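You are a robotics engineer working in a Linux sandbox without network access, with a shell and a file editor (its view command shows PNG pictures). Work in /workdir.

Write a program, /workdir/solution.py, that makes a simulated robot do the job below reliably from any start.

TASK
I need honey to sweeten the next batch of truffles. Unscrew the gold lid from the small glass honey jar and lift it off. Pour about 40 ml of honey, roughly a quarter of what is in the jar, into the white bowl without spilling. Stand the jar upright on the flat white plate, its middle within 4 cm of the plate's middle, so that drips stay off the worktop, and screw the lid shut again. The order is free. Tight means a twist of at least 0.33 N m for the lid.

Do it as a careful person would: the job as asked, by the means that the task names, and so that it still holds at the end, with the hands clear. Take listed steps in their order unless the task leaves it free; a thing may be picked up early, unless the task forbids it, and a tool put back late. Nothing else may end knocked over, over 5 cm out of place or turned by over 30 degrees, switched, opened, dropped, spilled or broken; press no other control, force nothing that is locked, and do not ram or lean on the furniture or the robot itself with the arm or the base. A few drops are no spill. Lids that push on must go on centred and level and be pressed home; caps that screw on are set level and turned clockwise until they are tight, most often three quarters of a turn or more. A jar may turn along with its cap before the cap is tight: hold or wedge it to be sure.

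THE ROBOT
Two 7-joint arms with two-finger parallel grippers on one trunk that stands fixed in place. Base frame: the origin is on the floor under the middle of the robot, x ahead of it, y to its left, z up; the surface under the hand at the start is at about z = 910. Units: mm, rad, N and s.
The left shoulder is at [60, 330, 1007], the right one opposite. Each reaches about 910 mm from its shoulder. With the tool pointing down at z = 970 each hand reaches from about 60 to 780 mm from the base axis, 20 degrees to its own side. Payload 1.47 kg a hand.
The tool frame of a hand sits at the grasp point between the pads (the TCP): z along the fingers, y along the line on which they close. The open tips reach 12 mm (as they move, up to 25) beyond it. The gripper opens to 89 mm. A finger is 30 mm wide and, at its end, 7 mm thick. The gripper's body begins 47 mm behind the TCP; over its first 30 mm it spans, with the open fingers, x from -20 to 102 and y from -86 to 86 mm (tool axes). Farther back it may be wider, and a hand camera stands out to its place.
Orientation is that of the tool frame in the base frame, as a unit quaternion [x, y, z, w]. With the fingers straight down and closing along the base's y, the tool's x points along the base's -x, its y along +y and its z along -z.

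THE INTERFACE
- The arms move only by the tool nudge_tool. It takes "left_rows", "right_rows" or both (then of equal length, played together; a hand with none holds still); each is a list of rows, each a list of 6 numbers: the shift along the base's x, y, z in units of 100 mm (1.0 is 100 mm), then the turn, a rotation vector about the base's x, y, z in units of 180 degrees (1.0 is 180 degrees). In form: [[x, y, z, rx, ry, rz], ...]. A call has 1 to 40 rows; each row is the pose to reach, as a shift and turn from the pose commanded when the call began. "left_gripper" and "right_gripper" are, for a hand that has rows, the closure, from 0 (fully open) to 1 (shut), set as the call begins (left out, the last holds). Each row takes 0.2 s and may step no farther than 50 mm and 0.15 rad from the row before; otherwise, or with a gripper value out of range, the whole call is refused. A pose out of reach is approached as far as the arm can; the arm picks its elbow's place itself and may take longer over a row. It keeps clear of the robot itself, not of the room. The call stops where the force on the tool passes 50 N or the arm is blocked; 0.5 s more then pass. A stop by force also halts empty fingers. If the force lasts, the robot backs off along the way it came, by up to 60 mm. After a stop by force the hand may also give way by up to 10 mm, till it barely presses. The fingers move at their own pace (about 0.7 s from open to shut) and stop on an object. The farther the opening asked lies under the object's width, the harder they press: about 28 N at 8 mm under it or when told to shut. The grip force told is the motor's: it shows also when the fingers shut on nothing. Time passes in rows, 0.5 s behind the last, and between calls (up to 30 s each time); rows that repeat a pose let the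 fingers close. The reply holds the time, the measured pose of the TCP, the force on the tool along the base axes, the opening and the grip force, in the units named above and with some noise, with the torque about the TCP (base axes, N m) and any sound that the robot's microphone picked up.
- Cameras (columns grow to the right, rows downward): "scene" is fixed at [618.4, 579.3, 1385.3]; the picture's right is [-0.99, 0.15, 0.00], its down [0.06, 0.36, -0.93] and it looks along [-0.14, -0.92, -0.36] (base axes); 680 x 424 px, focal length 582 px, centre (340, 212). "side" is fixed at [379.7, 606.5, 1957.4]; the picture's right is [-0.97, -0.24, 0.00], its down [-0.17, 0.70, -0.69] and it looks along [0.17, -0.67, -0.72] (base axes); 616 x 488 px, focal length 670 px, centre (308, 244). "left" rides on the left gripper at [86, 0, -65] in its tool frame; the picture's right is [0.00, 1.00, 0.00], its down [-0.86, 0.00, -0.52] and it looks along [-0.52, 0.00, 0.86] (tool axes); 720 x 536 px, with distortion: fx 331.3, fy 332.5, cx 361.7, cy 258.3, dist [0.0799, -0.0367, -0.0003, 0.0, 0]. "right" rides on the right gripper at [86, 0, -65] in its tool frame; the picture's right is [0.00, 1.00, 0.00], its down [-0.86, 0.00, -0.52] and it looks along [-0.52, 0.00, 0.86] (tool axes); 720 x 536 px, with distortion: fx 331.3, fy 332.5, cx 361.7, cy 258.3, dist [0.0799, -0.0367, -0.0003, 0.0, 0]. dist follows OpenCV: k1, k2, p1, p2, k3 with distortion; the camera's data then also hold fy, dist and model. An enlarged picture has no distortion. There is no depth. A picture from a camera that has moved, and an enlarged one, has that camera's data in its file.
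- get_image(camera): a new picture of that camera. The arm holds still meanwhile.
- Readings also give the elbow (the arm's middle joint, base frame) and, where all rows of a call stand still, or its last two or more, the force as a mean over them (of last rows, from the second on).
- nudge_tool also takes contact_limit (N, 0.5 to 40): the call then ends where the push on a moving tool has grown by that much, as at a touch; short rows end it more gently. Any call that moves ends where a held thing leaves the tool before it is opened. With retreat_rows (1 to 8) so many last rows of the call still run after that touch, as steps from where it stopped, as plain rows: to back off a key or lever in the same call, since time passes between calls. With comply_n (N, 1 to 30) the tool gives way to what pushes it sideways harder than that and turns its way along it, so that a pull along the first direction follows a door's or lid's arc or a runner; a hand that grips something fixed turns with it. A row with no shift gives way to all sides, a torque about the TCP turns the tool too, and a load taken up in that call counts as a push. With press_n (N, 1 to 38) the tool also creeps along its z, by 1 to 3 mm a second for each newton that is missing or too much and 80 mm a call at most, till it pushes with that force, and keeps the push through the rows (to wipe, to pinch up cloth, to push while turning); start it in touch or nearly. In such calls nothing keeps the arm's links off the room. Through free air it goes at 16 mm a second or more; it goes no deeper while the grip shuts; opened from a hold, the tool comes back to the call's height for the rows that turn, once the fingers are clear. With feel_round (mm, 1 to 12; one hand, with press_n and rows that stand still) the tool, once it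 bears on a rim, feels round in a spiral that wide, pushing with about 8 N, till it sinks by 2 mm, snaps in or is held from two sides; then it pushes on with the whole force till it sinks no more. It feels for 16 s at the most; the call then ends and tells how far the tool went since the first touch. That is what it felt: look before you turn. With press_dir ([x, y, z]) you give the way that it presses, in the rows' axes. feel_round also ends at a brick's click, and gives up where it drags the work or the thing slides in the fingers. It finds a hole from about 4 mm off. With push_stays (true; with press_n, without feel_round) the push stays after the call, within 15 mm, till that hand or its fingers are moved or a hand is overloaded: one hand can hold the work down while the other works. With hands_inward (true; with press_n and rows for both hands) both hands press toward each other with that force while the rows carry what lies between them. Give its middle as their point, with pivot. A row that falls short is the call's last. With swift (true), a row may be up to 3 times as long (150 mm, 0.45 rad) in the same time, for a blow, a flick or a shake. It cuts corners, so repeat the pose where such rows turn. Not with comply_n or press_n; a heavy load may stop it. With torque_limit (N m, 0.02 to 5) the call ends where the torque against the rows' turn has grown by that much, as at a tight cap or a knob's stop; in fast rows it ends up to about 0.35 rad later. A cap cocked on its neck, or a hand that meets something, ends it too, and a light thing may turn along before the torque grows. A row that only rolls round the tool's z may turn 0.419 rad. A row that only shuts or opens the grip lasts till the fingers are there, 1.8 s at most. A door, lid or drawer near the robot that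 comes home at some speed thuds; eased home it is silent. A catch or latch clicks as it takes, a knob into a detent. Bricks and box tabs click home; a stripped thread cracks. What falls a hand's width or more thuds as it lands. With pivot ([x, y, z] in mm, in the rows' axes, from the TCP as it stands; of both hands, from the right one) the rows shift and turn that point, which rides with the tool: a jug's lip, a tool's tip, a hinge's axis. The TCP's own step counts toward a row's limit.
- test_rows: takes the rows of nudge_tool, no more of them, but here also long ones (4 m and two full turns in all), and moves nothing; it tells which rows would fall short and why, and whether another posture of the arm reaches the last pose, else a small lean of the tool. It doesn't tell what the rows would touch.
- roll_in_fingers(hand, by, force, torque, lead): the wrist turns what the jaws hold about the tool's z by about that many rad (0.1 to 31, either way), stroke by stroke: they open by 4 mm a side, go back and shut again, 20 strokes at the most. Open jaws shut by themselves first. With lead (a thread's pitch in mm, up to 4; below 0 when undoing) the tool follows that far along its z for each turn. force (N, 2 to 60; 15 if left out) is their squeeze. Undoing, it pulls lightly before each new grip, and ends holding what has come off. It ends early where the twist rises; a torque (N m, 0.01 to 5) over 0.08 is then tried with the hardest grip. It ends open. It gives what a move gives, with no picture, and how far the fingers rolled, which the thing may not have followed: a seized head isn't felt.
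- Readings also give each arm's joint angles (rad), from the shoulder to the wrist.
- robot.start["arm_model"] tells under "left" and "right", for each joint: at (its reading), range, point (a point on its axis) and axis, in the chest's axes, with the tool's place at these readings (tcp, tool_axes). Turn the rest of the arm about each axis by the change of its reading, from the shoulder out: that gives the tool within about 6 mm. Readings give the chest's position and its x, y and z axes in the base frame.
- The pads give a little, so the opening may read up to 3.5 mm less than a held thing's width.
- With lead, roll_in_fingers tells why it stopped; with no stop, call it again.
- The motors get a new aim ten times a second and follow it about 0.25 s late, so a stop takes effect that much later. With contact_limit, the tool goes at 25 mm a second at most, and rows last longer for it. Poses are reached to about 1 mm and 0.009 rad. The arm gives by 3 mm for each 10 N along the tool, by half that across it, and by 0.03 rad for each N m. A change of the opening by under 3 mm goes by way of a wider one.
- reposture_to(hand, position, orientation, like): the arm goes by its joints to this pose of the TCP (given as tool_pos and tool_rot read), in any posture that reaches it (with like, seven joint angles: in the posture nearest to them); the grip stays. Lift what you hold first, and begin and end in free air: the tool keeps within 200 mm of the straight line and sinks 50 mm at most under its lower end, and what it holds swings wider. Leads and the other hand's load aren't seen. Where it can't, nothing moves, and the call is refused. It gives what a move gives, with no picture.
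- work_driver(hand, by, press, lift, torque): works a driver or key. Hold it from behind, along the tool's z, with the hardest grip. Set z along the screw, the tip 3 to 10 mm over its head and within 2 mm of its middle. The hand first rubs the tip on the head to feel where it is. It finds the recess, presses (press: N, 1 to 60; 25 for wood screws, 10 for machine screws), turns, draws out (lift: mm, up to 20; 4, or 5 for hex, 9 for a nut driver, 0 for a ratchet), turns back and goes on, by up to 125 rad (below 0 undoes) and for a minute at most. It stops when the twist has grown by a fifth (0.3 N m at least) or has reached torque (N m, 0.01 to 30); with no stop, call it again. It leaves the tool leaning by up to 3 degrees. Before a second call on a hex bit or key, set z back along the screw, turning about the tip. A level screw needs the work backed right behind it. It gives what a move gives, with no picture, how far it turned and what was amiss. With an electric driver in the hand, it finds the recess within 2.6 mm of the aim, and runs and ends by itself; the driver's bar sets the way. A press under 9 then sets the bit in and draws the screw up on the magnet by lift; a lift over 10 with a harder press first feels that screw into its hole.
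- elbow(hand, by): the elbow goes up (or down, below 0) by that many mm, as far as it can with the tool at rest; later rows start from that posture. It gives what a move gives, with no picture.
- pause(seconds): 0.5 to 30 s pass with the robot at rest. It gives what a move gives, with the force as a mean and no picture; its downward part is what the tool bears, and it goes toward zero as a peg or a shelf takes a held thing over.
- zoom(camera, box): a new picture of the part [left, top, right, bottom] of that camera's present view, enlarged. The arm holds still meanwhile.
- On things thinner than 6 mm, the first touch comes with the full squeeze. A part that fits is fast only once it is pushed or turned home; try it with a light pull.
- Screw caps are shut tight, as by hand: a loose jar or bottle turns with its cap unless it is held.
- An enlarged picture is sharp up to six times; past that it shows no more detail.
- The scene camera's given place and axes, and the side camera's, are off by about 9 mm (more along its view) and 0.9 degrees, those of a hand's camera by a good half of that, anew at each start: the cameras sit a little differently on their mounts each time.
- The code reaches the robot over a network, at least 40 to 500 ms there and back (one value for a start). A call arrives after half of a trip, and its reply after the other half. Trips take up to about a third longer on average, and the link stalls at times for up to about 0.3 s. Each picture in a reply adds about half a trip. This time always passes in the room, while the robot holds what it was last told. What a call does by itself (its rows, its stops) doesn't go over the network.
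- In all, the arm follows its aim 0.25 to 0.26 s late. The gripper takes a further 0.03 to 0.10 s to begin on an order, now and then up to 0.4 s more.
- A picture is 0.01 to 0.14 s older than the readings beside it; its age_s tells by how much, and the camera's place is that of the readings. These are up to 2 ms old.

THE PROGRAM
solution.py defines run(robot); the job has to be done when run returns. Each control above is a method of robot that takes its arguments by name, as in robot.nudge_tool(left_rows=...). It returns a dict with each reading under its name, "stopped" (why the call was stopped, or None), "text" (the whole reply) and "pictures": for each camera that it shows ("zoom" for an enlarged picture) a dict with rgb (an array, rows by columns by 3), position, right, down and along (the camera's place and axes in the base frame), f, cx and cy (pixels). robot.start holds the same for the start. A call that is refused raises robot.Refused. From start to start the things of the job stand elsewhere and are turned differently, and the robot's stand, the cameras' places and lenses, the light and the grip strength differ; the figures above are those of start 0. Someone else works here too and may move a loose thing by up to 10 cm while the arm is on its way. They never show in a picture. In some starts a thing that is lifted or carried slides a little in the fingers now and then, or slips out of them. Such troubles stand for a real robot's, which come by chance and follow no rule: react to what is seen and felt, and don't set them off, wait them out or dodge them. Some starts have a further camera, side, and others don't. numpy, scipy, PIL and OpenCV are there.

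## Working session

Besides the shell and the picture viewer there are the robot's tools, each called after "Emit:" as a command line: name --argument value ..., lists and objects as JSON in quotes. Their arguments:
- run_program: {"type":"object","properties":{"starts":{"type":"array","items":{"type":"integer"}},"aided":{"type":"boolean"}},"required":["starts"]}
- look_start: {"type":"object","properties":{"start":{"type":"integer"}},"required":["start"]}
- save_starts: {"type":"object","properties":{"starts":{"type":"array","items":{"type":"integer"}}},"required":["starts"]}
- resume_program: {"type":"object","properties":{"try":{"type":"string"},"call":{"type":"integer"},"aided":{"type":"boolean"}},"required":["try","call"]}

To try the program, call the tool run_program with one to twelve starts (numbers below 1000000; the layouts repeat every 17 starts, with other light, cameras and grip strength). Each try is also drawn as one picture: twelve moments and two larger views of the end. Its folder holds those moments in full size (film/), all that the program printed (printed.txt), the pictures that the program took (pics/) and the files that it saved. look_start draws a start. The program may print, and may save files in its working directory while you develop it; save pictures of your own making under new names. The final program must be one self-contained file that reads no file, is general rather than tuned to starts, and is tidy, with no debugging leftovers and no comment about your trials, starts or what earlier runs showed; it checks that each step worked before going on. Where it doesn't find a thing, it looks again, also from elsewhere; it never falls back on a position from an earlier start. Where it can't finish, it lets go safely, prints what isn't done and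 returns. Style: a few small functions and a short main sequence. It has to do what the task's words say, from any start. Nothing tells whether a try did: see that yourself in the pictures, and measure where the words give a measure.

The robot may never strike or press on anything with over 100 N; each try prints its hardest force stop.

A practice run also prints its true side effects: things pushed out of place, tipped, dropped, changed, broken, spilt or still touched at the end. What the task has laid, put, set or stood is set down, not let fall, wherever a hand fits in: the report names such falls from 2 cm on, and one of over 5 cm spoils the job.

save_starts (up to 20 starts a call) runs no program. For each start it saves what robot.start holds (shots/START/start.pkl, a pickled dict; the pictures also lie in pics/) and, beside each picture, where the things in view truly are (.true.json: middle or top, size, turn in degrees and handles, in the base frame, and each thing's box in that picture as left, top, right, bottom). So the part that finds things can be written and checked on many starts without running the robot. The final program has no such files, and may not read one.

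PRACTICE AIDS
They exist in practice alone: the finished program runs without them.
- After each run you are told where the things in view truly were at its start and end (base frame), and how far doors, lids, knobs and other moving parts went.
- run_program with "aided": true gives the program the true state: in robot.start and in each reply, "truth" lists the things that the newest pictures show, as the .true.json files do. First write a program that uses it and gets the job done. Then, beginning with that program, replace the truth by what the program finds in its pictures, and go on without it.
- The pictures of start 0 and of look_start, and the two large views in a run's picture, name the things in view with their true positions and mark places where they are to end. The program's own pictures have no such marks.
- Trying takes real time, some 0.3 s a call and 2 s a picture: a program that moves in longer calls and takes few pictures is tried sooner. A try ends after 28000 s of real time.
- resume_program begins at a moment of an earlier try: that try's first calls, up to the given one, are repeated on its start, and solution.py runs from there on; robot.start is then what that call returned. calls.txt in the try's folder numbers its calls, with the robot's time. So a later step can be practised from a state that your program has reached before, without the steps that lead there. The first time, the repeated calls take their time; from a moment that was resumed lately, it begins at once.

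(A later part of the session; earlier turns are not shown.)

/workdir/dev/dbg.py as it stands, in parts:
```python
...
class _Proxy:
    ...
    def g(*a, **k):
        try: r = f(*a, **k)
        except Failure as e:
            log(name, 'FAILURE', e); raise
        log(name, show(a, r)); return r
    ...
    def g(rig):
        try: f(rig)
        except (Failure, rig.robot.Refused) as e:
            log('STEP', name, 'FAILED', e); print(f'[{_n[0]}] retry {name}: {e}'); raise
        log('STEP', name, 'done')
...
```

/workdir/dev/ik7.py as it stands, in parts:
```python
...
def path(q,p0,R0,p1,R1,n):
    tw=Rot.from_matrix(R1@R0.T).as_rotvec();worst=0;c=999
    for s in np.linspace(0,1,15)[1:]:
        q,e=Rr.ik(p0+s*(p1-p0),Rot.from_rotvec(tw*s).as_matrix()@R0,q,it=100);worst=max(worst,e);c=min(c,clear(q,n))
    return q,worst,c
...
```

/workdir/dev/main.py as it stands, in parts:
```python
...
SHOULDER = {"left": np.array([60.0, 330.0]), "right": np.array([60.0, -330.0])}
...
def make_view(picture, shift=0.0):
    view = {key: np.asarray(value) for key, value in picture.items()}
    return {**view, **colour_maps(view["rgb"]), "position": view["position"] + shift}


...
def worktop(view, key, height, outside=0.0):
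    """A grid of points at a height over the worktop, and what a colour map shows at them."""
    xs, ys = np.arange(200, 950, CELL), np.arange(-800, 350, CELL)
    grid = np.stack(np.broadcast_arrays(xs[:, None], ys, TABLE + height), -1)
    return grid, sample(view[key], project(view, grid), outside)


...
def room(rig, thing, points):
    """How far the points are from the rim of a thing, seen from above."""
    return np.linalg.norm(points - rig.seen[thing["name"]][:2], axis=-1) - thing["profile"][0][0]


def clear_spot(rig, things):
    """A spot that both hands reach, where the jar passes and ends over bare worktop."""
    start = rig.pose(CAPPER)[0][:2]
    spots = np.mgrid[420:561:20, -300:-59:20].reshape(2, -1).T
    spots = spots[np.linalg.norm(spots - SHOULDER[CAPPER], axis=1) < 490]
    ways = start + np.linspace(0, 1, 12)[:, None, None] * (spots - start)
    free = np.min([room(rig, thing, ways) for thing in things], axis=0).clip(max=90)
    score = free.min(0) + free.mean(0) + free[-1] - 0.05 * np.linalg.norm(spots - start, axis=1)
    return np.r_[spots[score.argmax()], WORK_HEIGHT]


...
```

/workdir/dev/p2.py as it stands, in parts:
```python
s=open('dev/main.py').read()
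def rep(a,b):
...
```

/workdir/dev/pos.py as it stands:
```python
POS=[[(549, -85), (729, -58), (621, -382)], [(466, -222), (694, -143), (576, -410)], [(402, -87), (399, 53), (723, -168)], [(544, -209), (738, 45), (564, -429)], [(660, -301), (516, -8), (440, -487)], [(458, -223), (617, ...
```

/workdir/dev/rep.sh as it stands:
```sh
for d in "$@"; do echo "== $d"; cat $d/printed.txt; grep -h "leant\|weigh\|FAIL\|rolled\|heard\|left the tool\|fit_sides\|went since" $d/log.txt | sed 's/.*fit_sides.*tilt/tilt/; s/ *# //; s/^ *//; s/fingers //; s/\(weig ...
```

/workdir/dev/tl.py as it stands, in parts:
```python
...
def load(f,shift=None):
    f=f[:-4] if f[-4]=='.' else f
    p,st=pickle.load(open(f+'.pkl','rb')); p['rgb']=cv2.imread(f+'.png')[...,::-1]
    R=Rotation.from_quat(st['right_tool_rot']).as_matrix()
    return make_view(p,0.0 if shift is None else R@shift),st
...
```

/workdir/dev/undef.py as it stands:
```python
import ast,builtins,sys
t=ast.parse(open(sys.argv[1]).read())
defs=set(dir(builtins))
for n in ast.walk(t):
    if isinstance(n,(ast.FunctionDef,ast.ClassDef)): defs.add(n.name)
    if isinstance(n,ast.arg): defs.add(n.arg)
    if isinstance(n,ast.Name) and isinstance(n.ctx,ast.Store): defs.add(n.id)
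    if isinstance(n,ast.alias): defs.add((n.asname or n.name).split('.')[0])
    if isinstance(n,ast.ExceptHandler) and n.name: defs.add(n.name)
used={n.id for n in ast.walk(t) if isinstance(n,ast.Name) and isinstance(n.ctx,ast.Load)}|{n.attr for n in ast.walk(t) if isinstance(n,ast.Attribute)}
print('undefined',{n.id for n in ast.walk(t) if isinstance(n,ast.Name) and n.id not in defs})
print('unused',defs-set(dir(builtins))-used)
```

```bash
cd /workdir; sh dev/rep.sh runs/029_start73 runs/029_start78 runs/029_start82 | cut -c1-600; grep -c leant runs/029*/log.txt | tr '\n' ' '; echo; sed -n '/^\[23\]/,/STEP open_jar done/p' runs/029_start73/log.txt | grep -v "^      L\|match 0.[0-2]" | cut -c1-175 | head -120
```

```text
== runs/029_start73
[26] retry open_jar: the right hand was stopped: stopped in row 9 (right hand): the held thing left the tool; the commanded pose is now the measured one
Poured about 41 ml of honey
stopped in row 9 (right hand): the held thing left the tool; the commanded pose is now the measured one|hand_over FAILURE the right hand was stopped: stopped in row 9 (right hand): the held thing left the tool; the|STEP open_jar FAILED the right hand was stopped: stopped in row 9 (right hand): the held thing left the tool; |rolled: -5.76|tilt 0.4|tilt -0.0|weigh 280.6|weigh 239.7|tilt -4.2|tilt -0.3|tilt -0.1|feel [4.0, 1.6, 1.5]|tilt 0.2|rolled: 4.573|rolled: 0.017|
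== runs/029_start78
[25] retry open_jar: the right hand was stopped: stopped in row 6 (right hand): the held thing left the tool; the commanded pose is now the measured one
Poured about 43 ml of honey
stopped in row 6 (right hand): the held thing left the tool; the commanded pose is now the measured one|carry FAILURE the right hand was stopped: stopped in row 6 (right hand): the held thing left the tool; the com|hand_over FAILURE the right hand was stopped: stopped in row 6 (right hand): the held thing left the tool; the|STEP open_jar FAILED the right hand was stopped: stopped in row 6 (right hand): the held thing left the tool; |rolled: -5.76|tilt -0.4|tilt -0.4|weigh 282.8|weigh 239.7|tilt -0.5|tilt 0.1|rolled: 4.451|rolled: 0.017|
== runs/029_start82
[77] retry pour: only about 34 ml came out
Poured about 38 ml of honey
rolled: -5.76|tilt 0.1|tilt -0.1|weigh 280.6|weigh 246.9|STEP pour FAILED only about 34 ml came out|weigh 242.6|tilt 0.1|tilt 0.2|feel [0.4, -2.1, -6.9]|tilt -0.1|rolled: 4.573|rolled: 0.017|
runs/029_start69/log.txt:0 runs/029_start71/log.txt:0 runs/029_start72/log.txt:0 runs/029_start73/log.txt:0 runs/029_start74/log.txt:0 runs/029_start76/log.txt:0 runs/029_start77/log.txt:0 runs/029_start78/log.txt:0 runs/029_start79/log.txt:0 runs/029_start81/log.txt:0 runs/029_start82/log.txt:0 runs/029_start83/log.txt:0 
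[23] t38.4 nudge_tool {'right_rows': 1, 'right_gripper': 1}
      R p[457.3, -223.4, 1011.2] F[0.13, -0.22, -0.11] T[0.01, 0.01, 0.01] w59.2 g27.9 q[ 0.2 -0.2  0.1  2.1  0.   1.2 -0. ]
   # pick_jar None
   # clear_spot [ 460. -220. 1171.]
[24] t40.3 nudge_tool {'right_rows': 2, 'contact_limit': 8}
      R p[457.0, -223.4, 1036.6] F[-0.3, -0.4, -3.6] T[0.02, -0.03, 0.02] w59.2 g27.8 q[ 0.2 -0.2  0.1  2.1  0.   1.3 -0. ]
[25] t41.5 nudge_tool {'right_rows': 1, 'contact_limit': 4}
      R p[460.7, -219.6, 1036.9] F[-0.9, 0.1, -3.9] T[0.02, -0.02, 0.03] w59.2 g27.6 q[ 0.2 -0.2  0.1  2.1  0.   1.3 -0. ]
   # carry None
[26] t44.0 nudge_tool {'right_rows': 10}
      R p[459.8, -220.3, 1137.9] F[-0.5, 0.0, 0.1] T[0.0, -0.04, -0.03] w0.0 g21.2 q[ 0.2 -0.2  0.1  1.8  0.   1.6 -0. ]
      stopped in row 9 (right hand): the held thing left the tool; the commanded pose is now the measured one
   # hand_over FAILURE the right hand was stopped: stopped in row 9 (right hand): the held thing left the tool; the commanded pose is now the measured one
   # STEP open_jar FAILED the right hand was stopped: stopped in row 9 (right hand): the held thing left the tool; the commanded pose is now the measured one
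[27] t45.6 nudge_tool {'right_rows': 1, 'right_gripper': 0}
      R p[459.6, -220.4, 1137.1] F[0.07, -0.13, 0.05] T[0.03, 0.03, 0.0] w88.8 g0.3 q[ 0.2 -0.2  0.1  1.8  0.   1.6 -0. ]
[28] t47.1 nudge_tool {'right_rows': 3}
      R p[458.6, -220.4, 1212.0] F[-1.0, -0.3, 0.4] T[-0.03, 0.03, -0.02] w88.8 g0.1 q[ 0.2 -0.1  0.1  1.5  0.   1.8 -0. ]
[29] t48.5 nudge_tool {'right_rows': 2}
      R p[411.2, -232.8, 1184.4] F[0.8, 0.6, 1.0] T[-0.02, -0.03, -0.03] w88.8 g0.1 q[ 0.2 -0.5  0.1  1.9  0.   1.5 -0. ]
[30] tNone get_image {'camera': 'right'} honey jar [485.0, -310.0, 945.0] tilt 90 yaw 16.0; cereal bowl [617.0, -114.0, 944.0] tilt 0 yaw 112.0; lid [496.0, -353.0, 945.0] til
   # locate lid None
[31] t50.3 nudge_tool {'right_rows': 2}
      R p[452.5, -238.7, 1175.4] F[0.7, -0.1, 1.2] T[0.04, 0.05, 0.04] w88.8 g0.0 q[ 0.1 -0.5  0.1  2.   0.   1.3 -0. ]
[32] tNone get_image {'camera': 'right'} honey jar [485.0, -310.0, 945.0] tilt 90 yaw 16.0; cereal bowl [617.0, -114.0, 944.0] tilt 0 yaw 112.0; lid [496.0, -353.0, 945.0] til
   # locate lid None
[33] t52.4 nudge_tool {'right_rows': 3}
      R p[403.3, -166.6, 1182.1] F[0.5, -0.2, 0.4] T[0.01, 0.0, 0.01] w88.8 g0.0 q[ 0.2 -0.5  0.1  2.   0.1  1.4 -0.1]
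[34] tNone get_image {'camera': 'right'} honey jar [485.0, -310.0, 945.0] tilt 90 yaw 16.0; cereal bowl [617.0, -114.0, 944.0] tilt 0 yaw 112.0; lid [496.0, -353.0, 945.0] til
   # fit_round lid [ 494.6 -349.6  953.6] match 0.36
   # locate lid None
[35] t54.6 nudge_tool {'right_rows': 4}
      R p[416.1, -303.3, 1184.2] F[0.2, 0.6, 0.3] T[-0.03, -0.01, 0.02] w88.8 g0.0 q[ 0.1 -0.5 -0.   1.9  0.   1.5 -0. ]
[36] tNone get_image {'camera': 'right'} honey jar [485.0, -310.0, 945.0] tilt 90 yaw 16.0; cereal bowl [617.0, -114.0, 944.0] tilt 0 yaw 112.0; lid [496.0, -353.0, 945.0] til
   # locate lid None
[37] t56.7 nudge_tool {'right_rows': 2}
      R p[471.6, -263.8, 1172.8] F[0.4, 0.1, -0.1] T[0.02, 0.01, -0.04] w88.8 g0.2 q[ 0.1 -0.5  0.   2.   0.   1.2 -0. ]
[38] tNone get_image {'camera': 'right'} honey jar [485.0, -310.0, 945.0] tilt 90 yaw 16.0; cereal bowl [617.0, -114.0, 944.0] tilt 0 yaw 112.0; lid [496.0, -353.0, 945.0] til
   # locate lid None
[39] t59.3 nudge_tool {'right_rows': 6}
      R p[454.9, -85.6, 1155.7] F[0.1, -1.4, 0.0] T[0.02, 0.02, 0.06] w88.8 g0.0 q[ 0.3 -0.4  0.2  2.1  0.1  1.  -0.1]
[40] tNone get_image {'camera': 'right'} honey jar [485.0, -310.0, 945.0] tilt 90 yaw 16.0; cereal bowl [617.0, -114.0, 944.0] tilt 0 yaw 112.0; lid [496.0, -353.0, 945.0] til
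   # fit_round lid [ 491.4 -336.2  972.1] match 0.40
   # locate lid None
[41] t62.9 nudge_tool {'right_rows': 11}
      R p[430.4, -449.4, 1178.9] F[0.1, 0.0, -0.2] T[-0.01, 0.01, -0.03] w88.8 g0.1 q[-0.1 -0.5 -0.1  2.  -0.1  1.4  0.1]
[42] tNone get_image {'camera': 'right'} honey jar [485.0, -310.0, 945.0] tilt 90 yaw 16.0; cereal bowl [617.0, -114.0, 944.0] tilt 0 yaw 112.0; lid [496.0, -353.0, 945.0] til
   # locate lid None
[43] t66.2 nudge_tool {'right_rows': 9}
      R p[565.5, -191.0, 1134.4] F[0.0, 0.3, -0.6] T[0.02, 0.0, -0.03] w88.8 g0.1 q[ 0.2 -0.3  0.1  2.2  0.   0.6 -0. ]
[44] tNone get_image {'camera': 'right'} honey jar [485.0, -310.0, 945.0] tilt 90 yaw 16.0; cereal bowl [617.0, -114.0, 944.0] tilt 0 yaw 112.0; lid [496.0, -353.0, 945.0] til
   # locate lid None
[45] t68.9 nudge_tool {'right_rows': 7}
      R p[358.7, -127.2, 1182.2] F[0.4, 0.0, -0.2] T[-0.01, 0.03, 0.01] w88.8 g0.1 q[ 0.3 -0.5  0.2  1.9  0.1  1.5 -0.1]
[46] tNone get_image {'camera': 'right'} honey jar [485.0, -310.0, 945.0] tilt 90 yaw 16.0; cereal bowl [617.0, -114.0, 944.0] tilt 0 yaw 112.0; lid [496.0, -353.0, 945.0] til
   # fit_round lid [ 498.1 -360.5  947. ] match 0.51
   # locate lid None
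[47] t72.1 nudge_tool {'right_rows': 8}
      R p[370.0, -399.3, 1188.8] F[0.6, 0.8, -0.1] T[-0.02, 0.05, 0.03] w88.8 g0.1 q[-0.  -0.5 -0.1  1.9 -0.1  1.7  0.1]
[48] tNone get_image {'camera': 'right'} honey jar [485.0, -310.0, 945.0] tilt 90 yaw 16.0; cereal bowl [617.0, -114.0, 944.0] tilt 0 yaw 112.0; lid [496.0, -353.0, 945.0] til
   # locate lid None
[49] t76.8 nudge_tool {'right_rows': 13}
      R p[540.6, -11.6, 1128.3] F[-0.3, 1.3, 0.1] T[0.02, 0.01, -0.01] w88.8 g0.1 q[ 0.3 -0.1  0.2  2.   0.1  0.5 -0.1]
[50] tNone get_image {'camera': 'right'} honey jar [485.0, -310.0, 945.0] tilt 90 yaw 16.0; cereal bowl [617.0, -114.0, 944.0] tilt 0 yaw 112.0; lid [496.0, -353.0, 945.0] til
   # locate lid None
[51] t80.6 nudge_tool {'right_rows': 8}
      R p[413.0, -233.1, 1182.7] F[1.1, -0.9, 0.5] T[0.0, -0.02, 0.01] w88.8 g0.1 q[ 0.2 -0.5  0.1  1.9  0.   1.5 -0. ]
[52] tNone get_image {'camera': 'right'} honey jar [485.0, -310.0, 945.0] tilt 90 yaw 16.0; cereal bowl [617.0, -114.0, 944.0] tilt 0 yaw 112.0; lid [496.0, -353.0, 945.0] til
   # locate_fallen (array([ 500., -365.,  945.]), 105)
[53] t83.3 nudge_tool {'right_rows': 4}
      R p[434.9, -359.9, 1180.7] F[0.1, -0.8, 0.3] T[-0.04, -0.01, -0.02] w88.8 g0.1 q[ 0.1 -0.5 -0.1  2.  -0.1  1.4  0.1]
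[54] tNone get_image {'camera': 'right'} honey jar [485.0, -310.0, 945.0] tilt 90 yaw 16.0; cereal bowl [617.0, -114.0, 944.0] tilt 0 yaw 112.0; lid [496.0, -353.0, 945.0] til
   # locate_fallen (array([ 497., -353.,  945.]), 105)
[55] t87.2 nudge_tool {'right_rows': 9}
      R p[497.4, -357.1, 1044.8] F[0.2, 0.1, 0.2] T[-0.03, 0.01, -0.01] w88.8 g0.0 q[-0.1 -0.1  0.1  2.   0.   1.3  1.2]
[56] t91.6 nudge_tool {'right_rows': 15, 'contact_limit': 8}
      R p[497.4, -356.3, 954.6] F[-0.4, 0.0, 0.2] T[-0.01, 0.01, 0.04] w88.8 g0.0 q[-0.1 -0.1  0.1  2.2  0.   1.1  1.2]
[57] t93.0 nudge_tool {'right_rows': 1, 'right_gripper': 0.362}
      R p[497.2, -356.3, 954.4] F[-0.08, -0.18, 0.25] T[-0.04, 0.0, 0.05] w58.8 g4.2 q[-0.1 -0.1  0.1  2.2  0.   1.1  1.2]
[58] t100.0 nudge_tool {'right_rows': 30, 'contact_limit': 15}
      R p[466.0, -234.2, 1014.3] F[0.3, -1.4, 1.6] T[0.0, -0.05, 0.0] w58.0 g3.3 q[-0.  -0.2  0.2  2.1  0.   1.2  1.5]
[59] t101.9 nudge_tool {'right_rows': 1, 'right_gripper': 0}
      R p[466.3, -234.2, 1014.3] F[-0.31, -0.05, -0.33] T[0.0, -0.04, -0.01] w89.0 g0.0 q[-0.  -0.2  0.2  2.1  0.   1.2  1.5]
[60] t103.3 nudge_tool {'right_rows': 3}
      R p[464.9, -235.1, 1085.8] F[0.0, -0.7, 0.2] T[0.02, 0.01, -0.03] w89.0 g0.1 q[-0.  -0.2  0.2  1.9  0.   1.4  1.5]
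   # stand_up None
[61] t106.5 nudge_tool {'right_rows': 12}
      R p[412.6, -232.5, 1184.3] F[0.4, 0.3, 0.3] T[-0.03, 0.02, 0.0] w89.0 g0.0 q[ 0.2 -0.5  0.   1.9  0.   1.5 -0. ]
[62] tNone get_image {'camera': 'right'} honey jar [464.0, -230.0, 958.0] tilt 0 yaw 79.0; cereal bowl [617.0, -114.0, 944.0] tilt 0 yaw 112.0; lid [464.0, -230.0, 1002.0] til
   # fit_round lid [ 463.4 -230.  1009.8] match 0.88
   # locate lid [ 463.4 -230.  1009.8]
[63] t109.5 nudge_tool {'right_rows': 4}
      R p[462.7, -229.1, 1064.0] F[-0.2, 0.4, -0.8] T[0.0, -0.04, 0.0] w89.0 g0.0 q[ 0.2 -0.2  0.   2.   0.   1.4  0. ]
[64] tNone get_image {'camera': 'right'} honey jar [464.0, -230.0, 958.0] tilt 0 yaw 79.0; cereal bowl [617.0, -114.0, 944.0] tilt 0 yaw 112.0; lid [464.0, -230.0, 1002.0] til
   # fit_round lid [ 462.7 -229.5 1008.5] match 0.72
[65] t113.8 nudge_tool {'right_rows': 9, 'contact_limit': 10}
      R p[462.6, -229.9, 1010.6] F[-0.6, 1.4, -0.5] T[0.01, 0.01, -0.02] w89.0 g0.1 q[ 0.2 -0.2  0.   2.1  0.   1.2  0. ]
[66] tNone get_image {'camera': 'right'} honey jar [464.0, -230.0, 958.0] tilt 0 yaw 79.0; cereal bowl [617.0, -114.0, 944.0] tilt 0 yaw 112.0; lid [464.0, -230.0, 1002.0] til
   # fit_round lid [ 462.6 -229.4 1009. ] match 0.65
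[67] t116.4 nudge_tool {'right_rows': 1, 'right_gripper': 1}
      R p[462.6, -230.0, 1010.8] F[-0.1, -0.05, 0.28] T[0.0, 0.02, 0.03] w59.3 g27.2 q[ 0.2 -0.2  0.   2.1  0.   1.2  0. ]
   # pick_jar None
   # clear_spot [ 460. -240. 1171.]
[68] t118.2 nudge_tool {'right_rows': 2, 'contact_limit': 8}
      R p[463.3, -230.2, 1036.7] F[0.8, 0.7, -4.0] T[0.02, 0.04, 0.0] w59.3 g28.2 q[ 0.2 -0.2  0.   2.1  0.   1.3  0. ]
[69] t119.5 nudge_tool {'right_rows': 1, 'contact_limit': 4}
      R p[459.3, -239.6, 1036.6] F[-0.1, 0.5, -3.6] T[-0.03, 0.0, 0.0] w59.3 g27.9 q[ 0.2 -0.2  0.   2.1  0.   1.3  0. ]
   # carry None
[70] t122.3 nudge_tool {'right_rows': 10}
      R p[460.8, -240.5, 1173.9] F[0.8, -0.3, -3.5] T[0.03, 0.05, 0.03] w59.3 g27.6 q[ 0.2 -0.2  0.   1.6  0.   1.7 -0. ]
[71] tNone get_image {'camera': 'right'} honey jar [462.0, -240.0, 1121.0] tilt 0 yaw 80.0; cereal bowl [617.0, -114.0, 944.0] tilt 0 yaw 112.0; lid [461.0, -240.0, 1165.0] ti
   # fit_round lid [ 460.4 -239.8 1172. ] match 0.72
[72] t126.4 nudge_tool {'left_rows': 10}
      R p[460.6, -240.5, 1174.1] F[1.0, 0.5, -4.6] T[-0.01, -0.03, 0.01] w59.3 g27.7 q[ 0.2 -0.2  0.   1.6  0.   1.7 -0. ]
[73] t130.5 nudge_tool {'left_rows': 14, 'contact_limit': 8}
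      R p[460.6, -240.5, 1174.1] F[-0.2, -0.1, -3.4] T[0.01, 0.0, 0.01] w59.3 g27.7 q[ 0.2 -0.2  0.   1.6  0.   1.7 -0. ]
[74] t132.3 nudge_tool {'left_rows': 1, 'left_gripper': 1}
      R p[460.4, -240.9, 1174.2] F[-0.22, -0.65, -3.71] T[-0.04, 0.05, 0.0] w59.3 g27.8 q[ 0.2 -0.2  0.   1.6  0.   1.7 -0. ]
   # hand_over None
[75] t133.6 nudge_tool {'right_rows': 1, 'right_gripper': 0.12}
```

```bash
cd /workdir; sed -n '/STEP close_jar done/,$p' runs/029_start82/log.txt | grep -v "^      L\|match 0.[0-2]" | cut -c1-175 | head -44; sed -n '/^\[23\]/,/^\[33\]/p' runs/029_start78/log.txt | grep -v "^      L\|match 0.[0-2]" | cut -c1-175
```

```text
   # STEP close_jar done
[135] t376.0 nudge_tool {'right_rows': 1, 'right_gripper': 0.12}
      R p[438.9, -262.6, 1169.9] F[-0.5, 0.33, 0.5] T[0.02, -0.02, -0.05] w78.5 g0.1 q[ 0.2 -0.3 -0.   1.7  0.   1.7  0. ]
[136] tNone get_image {'camera': 'right'} honey jar [437.0, -262.0, 1116.0] tilt 1 yaw 29.0; cereal bowl [578.0, -52.0, 944.0] tilt 0 yaw -15.0; lid [437.0, -262.0, 1161.0] ti
   # fit_round lid [ 436.6 -261.1 1166.8] match 0.69
[137] t377.8 nudge_tool {'right_rows': 1}
      R p[436.7, -261.7, 1171.3] F[-0.2, -0.7, 0.5] T[-0.01, 0.02, 0.0] w78.5 g0.1 q[ 0.2 -0.3 -0.   1.8  0.   1.6 -0.1]
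[138] t379.8 nudge_tool {'right_rows': 1, 'right_gripper': 1}
      R p[436.5, -261.6, 1171.7] F[0.45, -0.67, 0.28] T[-0.04, 0.03, 0.02] w58.9 g27.6 q[ 0.2 -0.3 -0.   1.8 -0.   1.6 -0.1]
[139] t381.2 nudge_tool {'left_rows': 1, 'left_gripper': 0}
      R p[436.4, -261.4, 1170.5] F[0.16, -0.44, 0.4] T[0.0, 0.01, -0.02] w58.9 g27.6 q[ 0.2 -0.3 -0.   1.8 -0.   1.6 -0.1]
[140] t382.7 nudge_tool {'left_rows': 3}
      R p[436.3, -261.3, 1170.5] F[-0.3, -0.1, 0.8] T[0.02, -0.01, -0.01] w58.9 g27.8 q[ 0.2 -0.3 -0.   1.8 -0.   1.6 -0.1]
[141] t385.8 nudge_tool {'left_rows': 11}
      R p[436.3, -261.5, 1170.5] F[-0.2, 0.0, -0.2] T[-0.03, 0.05, -0.01] w58.9 g27.8 q[ 0.2 -0.3 -0.   1.8 -0.   1.6 -0.1]
[142] t391.9 nudge_tool {'right_rows': 8, 'contact_limit': 8}
      R p[435.0, -261.0, 1056.3] F[-0.1, 0.2, -1.0] T[-0.03, 0.01, -0.02] w58.9 g27.7 q[ 0.2 -0.4 -0.   2.2 -0.   1.3 -0.1]
[143] t401.8 nudge_tool {'right_rows': 15, 'contact_limit': 4}
      R p[542.1, -461.2, 1059.0] F[-0.2, 0.1, -0.2] T[0.03, 0.04, -0.02] w58.9 g27.8 q[-0.   0.  -0.2  1.8  0.   1.3 -0. ]
   # carry None
[144] tNone get_image {'camera': 'right'} honey jar [545.0, -461.0, 1004.0] tilt 1 yaw 1.0; cereal bowl [578.0, -52.0, 944.0] tilt 0 yaw -15.0; lid [544.0, -461.0, 1048.0] til
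   # fit_round plate [ 541.  -457.5  930.7] match 0.71
[145] t406.7 nudge_tool {'right_rows': 32, 'contact_limit': 4}
      R p[543.2, -459.1, 1020.0] F[0.5, -0.2, 0.7] T[-0.04, -0.02, 0.04] w58.9 g27.3 q[-0.   0.  -0.2  1.9  0.   1.2  0. ]
      stopped in row 17 (right hand): the force on the tool changed by as much as was asked; the commanded pose now lies on the row's line, as far along as the tool got
[146] t408.9 nudge_tool {'right_rows': 1, 'right_gripper': 0}
      R p[542.3, -459.6, 1019.3] F[0.17, -0.69, -0.16] T[-0.06, -0.02, -0.01] w88.7 g1.7 q[-0.   0.  -0.2  1.9  0.   1.2  0. ]
[147] t410.4 nudge_tool {'right_rows': 3}
      R p[536.5, -457.6, 1094.8] F[0.1, 0.2, -0.2] T[-0.04, 0.05, 0.01] w88.5 g0.0 q[-0.  -0.  -0.2  1.7 -0.   1.4  0. ]
[148] t412.2 nudge_tool {'right_rows': 4}
      R p[457.0, -438.5, 1173.5] F[0.0, 0.8, 0.2] T[0.01, -0.02, 0.02] w88.5 g0.4 q[-0.  -0.5 -0.2  2.  -0.1  1.3  0.1]
[149] tNone get_image {'camera': 'right'} honey jar [542.0, -478.0, 964.0] tilt 0 yaw -3.0; cereal bowl [578.0, -52.0, 944.0] tilt 0 yaw -15.0; lid [542.0, -478.0, 1009.0] til
   # fit_round lid [ 543.7 -478.1 1012.1] match 0.67
   # fit_round lid [ 546.9 -479.6  998.7] match 0.58
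   # locate lid [ 543.7 -478.1 1012.1]
[150] t414.1 nudge_tool {'right_rows': 1}
      R p[457.9, -435.5, 1174.1] F[0.7, -0.3, -0.1] T[-0.03, 0.01, 0.0] w88.5 g0.1 q[-0.  -0.5 -0.2  2.  -0.1  1.3  0.1]
[151] tNone get_image {'camera': 'right'} honey jar [542.0, -478.0, 964.0] tilt 0 yaw -3.0; cereal bowl [578.0, -52.0, 944.0] tilt 0 yaw -15.0; lid [542.0, -478.0, 1009.0] til
   # fit_round plate [ 542.4 -458.1  930.3] match 1.00
   # locate plate [ 542.4 -458.1  930.3]
   # STEP place_jar done
[152] t415.9 nudge_tool {'right_rows': 1, 'right_gripper': 0}
      R p[457.9, -435.7, 1174.2] F[0.17, -0.3, -0.04] T[0.02, -0.06, 0.01] w88.5 g0.1 q[-0.  -0.5 -0.2  2.  -0.1  1.3  0.1]
[153] t417.6 nudge_tool {'right_rows': 3}
[23] t46.1 nudge_tool {'right_rows': 1, 'right_gripper': 1}
      R p[622.2, -242.2, 1013.1] F[-0.08, -0.08, 0.0] T[0.02, 0.02, -0.03] w58.4 g27.3 q[ 0.2  0.3 -0.1  1.5  0.   1.3 -0. ]
   # pick_jar None
   # clear_spot [ 520. -200. 1171.]
[24] t48.3 nudge_tool {'right_rows': 2, 'contact_limit': 8}
      R p[621.7, -242.7, 1035.7] F[0.0, -1.0, -4.5] T[0.01, -0.02, 0.0] w58.4 g27.9 q[ 0.2  0.3 -0.1  1.4  0.   1.4 -0. ]
[25] t52.3 nudge_tool {'right_rows': 8, 'contact_limit': 4}
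      R p[560.9, -216.2, 1038.5] F[0.0, -0.1, 0.7] T[-0.01, -0.01, -0.04] w0.0 g20.2 q[ 0.3  0.1 -0.1  1.7  0.   1.3 -0. ]
      stopped in row 6 (right hand): the held thing left the tool; the commanded pose is now the measured one
   # carry FAILURE the right hand was stopped: stopped in row 6 (right hand): the held thing left the tool; the commanded pose is now the measured one
   # hand_over FAILURE the right hand was stopped: stopped in row 6 (right hand): the held thing left the tool; the commanded pose is now the measured one
   # STEP open_jar FAILED the right hand was stopped: stopped in row 6 (right hand): the held thing left the tool; the commanded pose is now the measured one
[26] t54.1 nudge_tool {'right_rows': 1, 'right_gripper': 0}
      R p[560.9, -216.2, 1038.4] F[0.07, -0.05, 0.06] T[0.02, 0.04, 0.0] w88.7 g0.1 q[ 0.3  0.1 -0.1  1.7  0.   1.3 -0. ]
[27] t55.9 nudge_tool {'right_rows': 3}
      R p[560.1, -216.1, 1112.1] F[0.6, -0.3, 0.5] T[0.01, -0.02, 0.02] w88.7 g0.1 q[ 0.3  0.1 -0.1  1.5  0.   1.5 -0. ]
[28] t58.6 nudge_tool {'right_rows': 4}
      R p[469.9, -237.1, 1172.2] F[-0.2, -0.1, 0.0] T[0.01, 0.0, 0.0] w88.7 g0.1 q[ 0.3 -0.5 -0.   2.  -0.   1.2  0. ]
[29] tNone get_image {'camera': 'right'} honey jar [571.0, -214.0, 958.0] tilt 0 yaw 112.0; cereal bowl [480.0, -29.0, 944.0] tilt 0 yaw -163.0; lid [571.0, -214.0, 1002.0] ti
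   # fit_round lid [ 572.  -215.4 1010.8] match 0.94
   # locate lid [ 572.  -215.4 1010.8]
[30] t62.4 nudge_tool {'right_rows': 5}
      R p[571.9, -215.3, 1065.2] F[1.0, 0.4, 0.4] T[0.02, -0.03, 0.0] w88.7 g0.0 q[ 0.3  0.2 -0.1  1.6  0.   1.4 -0. ]
[31] tNone get_image {'camera': 'right'} honey jar [571.0, -214.0, 958.0] tilt 0 yaw 112.0; cereal bowl [480.0, -29.0, 944.0] tilt 0 yaw -163.0; lid [571.0, -214.0, 1002.0] ti
   # fit_round lid [ 570.6 -214.4 1009.5] match 0.83
[32] t67.5 nudge_tool {'right_rows': 9, 'contact_limit': 10}
      R p[570.7, -214.4, 1011.5] F[0.4, 0.1, 0.4] T[0.0, 0.0, 0.02] w88.7 g0.1 q[ 0.3  0.2 -0.   1.7  0.   1.3 -0. ]
[33] tNone get_image {'camera': 'right'} honey jar [571.0, -214.0, 958.0] tilt 0 yaw 112.0; cereal bowl [480.0, -29.0, 944.0] tilt 0 yaw -163.0; lid [571.0, -214.0, 1002.0] ti
```

```bash
cd /workdir; cat > /tmp/cs.py <<'E'
import sys; sys.path.insert(0,'dev')
import numpy as np, main as M
from pos import POS
CAB={0:680,1:680,2:630,3:680,4:580,5:680,6:680,7:580,8:630,9:680,10:680,11:680,12:630,13:630,14:680,15:680,16:630}
class R: pass
for n,(jar,bowl,plate) in enumerate(POS):
    rig=R(); rig.seen=dict(bowl=np.array(bowl),plate=np.array(plate)); start=np.array(jar)
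    out=[]
    for w in (0,0.4,0.8,1.5):
        spots = np.mgrid[420:561:20, -300:-59:20].reshape(2, -1).T
        spots = spots[np.linalg.norm(spots - M.SHOULDER['right'], axis=1) < 490]
        ways = start + np.linspace(0, 1, 12)[:, None, None] * (spots - start)
        free = np.min([M.room(rig, t, ways) for t in (M.BOWL,M.PLATE)], axis=0).clip(max=90)
        score = free.min(0) + free.mean(0) + free[-1] - 0.05 * np.linalg.norm(spots - start, axis=1)+w*spots[:,0]
        s=spots[score.argmax()]
        out.append(f"{s} e{s[0]-(CAB[n]-290):3d} b{M.room(rig,M.BOWL,s):3.0f} p{M.room(rig,M.PLATE,s):3.0f}")
    print(n,jar,' | '.join(out))
E
python /tmp/cs.py; python - <<'E'
import sys; sys.path.insert(0,'/workdir/dev')
import numpy as np,pickle,cv2,main as M
for n in (5,12,4):
    s=pickle.load(open(f'/workdir/shots/{n}/start.pkl','rb'))
    v=M.make_view(s['pictures']['left']); g,val=M.worktop(v,'white',0,np.nan)
    j=np.argmin(abs(g[0,:,1]-130)); col=val[:,j-5:j+5].mean(1)
    print(n,[(int(g[i,0,0]),round(float(col[i]),2)) for i in range(20,75,3)])
E
```

```text
0 (549, -85) [ 500 -120] e110 b162 p188 | [ 520 -180] e130 b166 p125 | [ 520 -180] e130 b166 p125 | [ 520 -180] e130 b166 p125
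1 (466, -222) [ 460 -220] e 70 b171 p122 | [ 520 -220] e130 b115 p 97 | [ 520 -220] e130 b115 p 97 | [ 520 -220] e130 b115 p 97
2 (402, -87) [ 420 -160] e 80 b138 p202 | [ 540 -240] e200 b250 p 96 | [ 540 -240] e200 b250 p 96 | [ 540 -240] e200 b250 p 96
3 (544, -209) [ 520 -200] e130 b252 p132 | [ 540 -240] e150 b271 p 90 | [ 540 -240] e150 b271 p 90 | [ 540 -240] e150 b271 p 90
4 (660, -301) [ 540 -300] e250 b217 p111 | [ 540 -300] e250 b217 p111 | [ 540 -300] e250 b217 p111 | [ 540 -300] e250 b217 p111
5 (458, -223) [ 460 -220] e 70 b114 p171 | [ 540 -280] e150 b107 p 99 | [ 540 -280] e150 b107 p 99 | [ 540 -280] e150 b107 p 99
6 (532, -170) [ 520 -180] e130 b130 p113 | [ 520 -180] e130 b130 p113 | [ 520 -180] e130 b130 p113 | [ 520 -180] e130 b130 p113
7 (335, -434) [ 420 -300] e130 b133 p192 | [ 520 -200] e230 b 96 p299 | [ 520 -200] e230 b 96 p299 | [ 520 -200] e230 b 96 p299
8 (678, -222) [ 540 -240] e200 b178 p106 | [ 540 -240] e200 b178 p106 | [ 540 -240] e200 b178 p106 | [ 540 -240] e200 b178 p106
9 (703, -160) [ 540 -300] e150 b 62 p 36 | [ 540 -300] e150 b 62 p 36 | [ 540 -300] e150 b 62 p 36 | [ 540 -300] e150 b 62 p 36
10 (622, -242) [ 520 -200] e130 b100 p125 | [ 520 -200] e130 b100 p125 | [ 520 -200] e130 b100 p125 | [ 540 -240] e150 b144 p 81
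11 (730, -232) [ 540 -240] e150 b138 p142 | [ 540 -240] e150 b138 p142 | [ 540 -240] e150 b138 p142 | [ 540 -240] e150 b138 p142
12 (447, -173) [ 440 -180] e100 b255 p100 | [ 520 -180] e180 b180 p105 | [ 520 -180] e180 b180 p105 | [ 520 -180] e180 b180 p105
13 (647, -144) [ 500 -140] e160 b 98 p115 | [ 500 -140] e160 b 98 p115 | [ 500 -140] e160 b 98 p115 | [ 500 -140] e160 b 98 p115
14 (443, -270) [ 440 -280] e 50 b191 p103 | [ 540 -260] e150 b136 p 97 | [ 540 -260] e150 b136 p 97 | [ 540 -260] e150 b136 p 97
15 (725, -85) [ 440 -260] e 50 b138 p 91 | [ 500 -220] e110 b 96 p 87 | [ 520 -220] e130 b100 p 79 | [ 520 -220] e130 b100 p 79
16 (690, -237) [ 500 -160] e160 b140 p100 | [ 520 -180] e180 b135 p 88 | [ 520 -180] e180 b135 p 88 | [ 520 -180] e180 b135 p 88
5 [(260, 0.4), (269, 0.4), (278, 0.39), (287, 0.39), (296, 0.28), (305, 0.27), (314, 0.49), (323, 0.35), (332, 0.14), (341, 0.12), (350, 0.1), (359, 0.5), (368, 0.52), (377, 0.55), (386, 0.18), (395, 0.19), (404, 0.19), (413, 0.19), (422, 0.2)]
12 [(260, 0.25), (269, 0.36), (278, 0.42), (287, 0.26), (296, 0.32), (305, 0.23), (314, 0.19), (323, 0.18), (332, 0.53), (341, 0.54), (350, 0.18), (359, 0.18), (368, 0.17), (377, 0.17), (386, 0.18), (395, 0.18), (404, 0.19), (413, 0.21), (422, 0.21)]
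4 [(260, 0.22), (269, 0.26), (278, 0.18), (287, 0.21), (296, 0.34), (305, 0.15), (314, 0.14), (323, 0.14), (332, 0.13), (341, 0.13), (350, 0.14), (359, 0.13), (368, 0.13), (377, 0.13), (386, 0.13), (395, 0.14), (404, 0.14), (413, 0.14), (422, 0.15)]
```

```bash
cd /workdir; python - <<'E'
s=open('dev/main.py').read()
s=s.replace('''    """A spot that both hands reach, where the jar passes and ends over bare worktop."""''','''    """A spot that both hands reach, well in from the edge, where the jar passes and ends over bare worktop."""''')
s=s.replace('''    score = free.min(0) + free.mean(0) + free[-1] - 0.05 * np.linalg.norm(spots - start, axis=1)
''','''    score = free.min(0) + free.mean(0) + free[-1] + 0.6 * spots[:, 0] - 0.05 * np.linalg.norm(spots - start, axis=1)
''')
open('dev/main.py','w').write(s)
E
python dev/undef.py dev/main.py; awk 'length>120' dev/main.py; cp dev/main.py dev/main_v7.py; cp dev/main.py solution.py; wc -l solution.py; cat runs/029_start73/calls.txt | head -5; ls runs/029_start73/pics | head
```

```text
undefined set()
unused {'__init__', '_', 'run'}
730 solution.py
1 5.2 s reposture_to
2 9.0 s reposture_to
3 10.4 s nudge_tool
4 10.7 s get_image
5 12.6 s nudge_tool
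000_left.json
000_left.png
000_right.json
000_right.png
000_scene.json
000_scene.png
000_side.json
000_side.png
006_right.json
006_right.png
```

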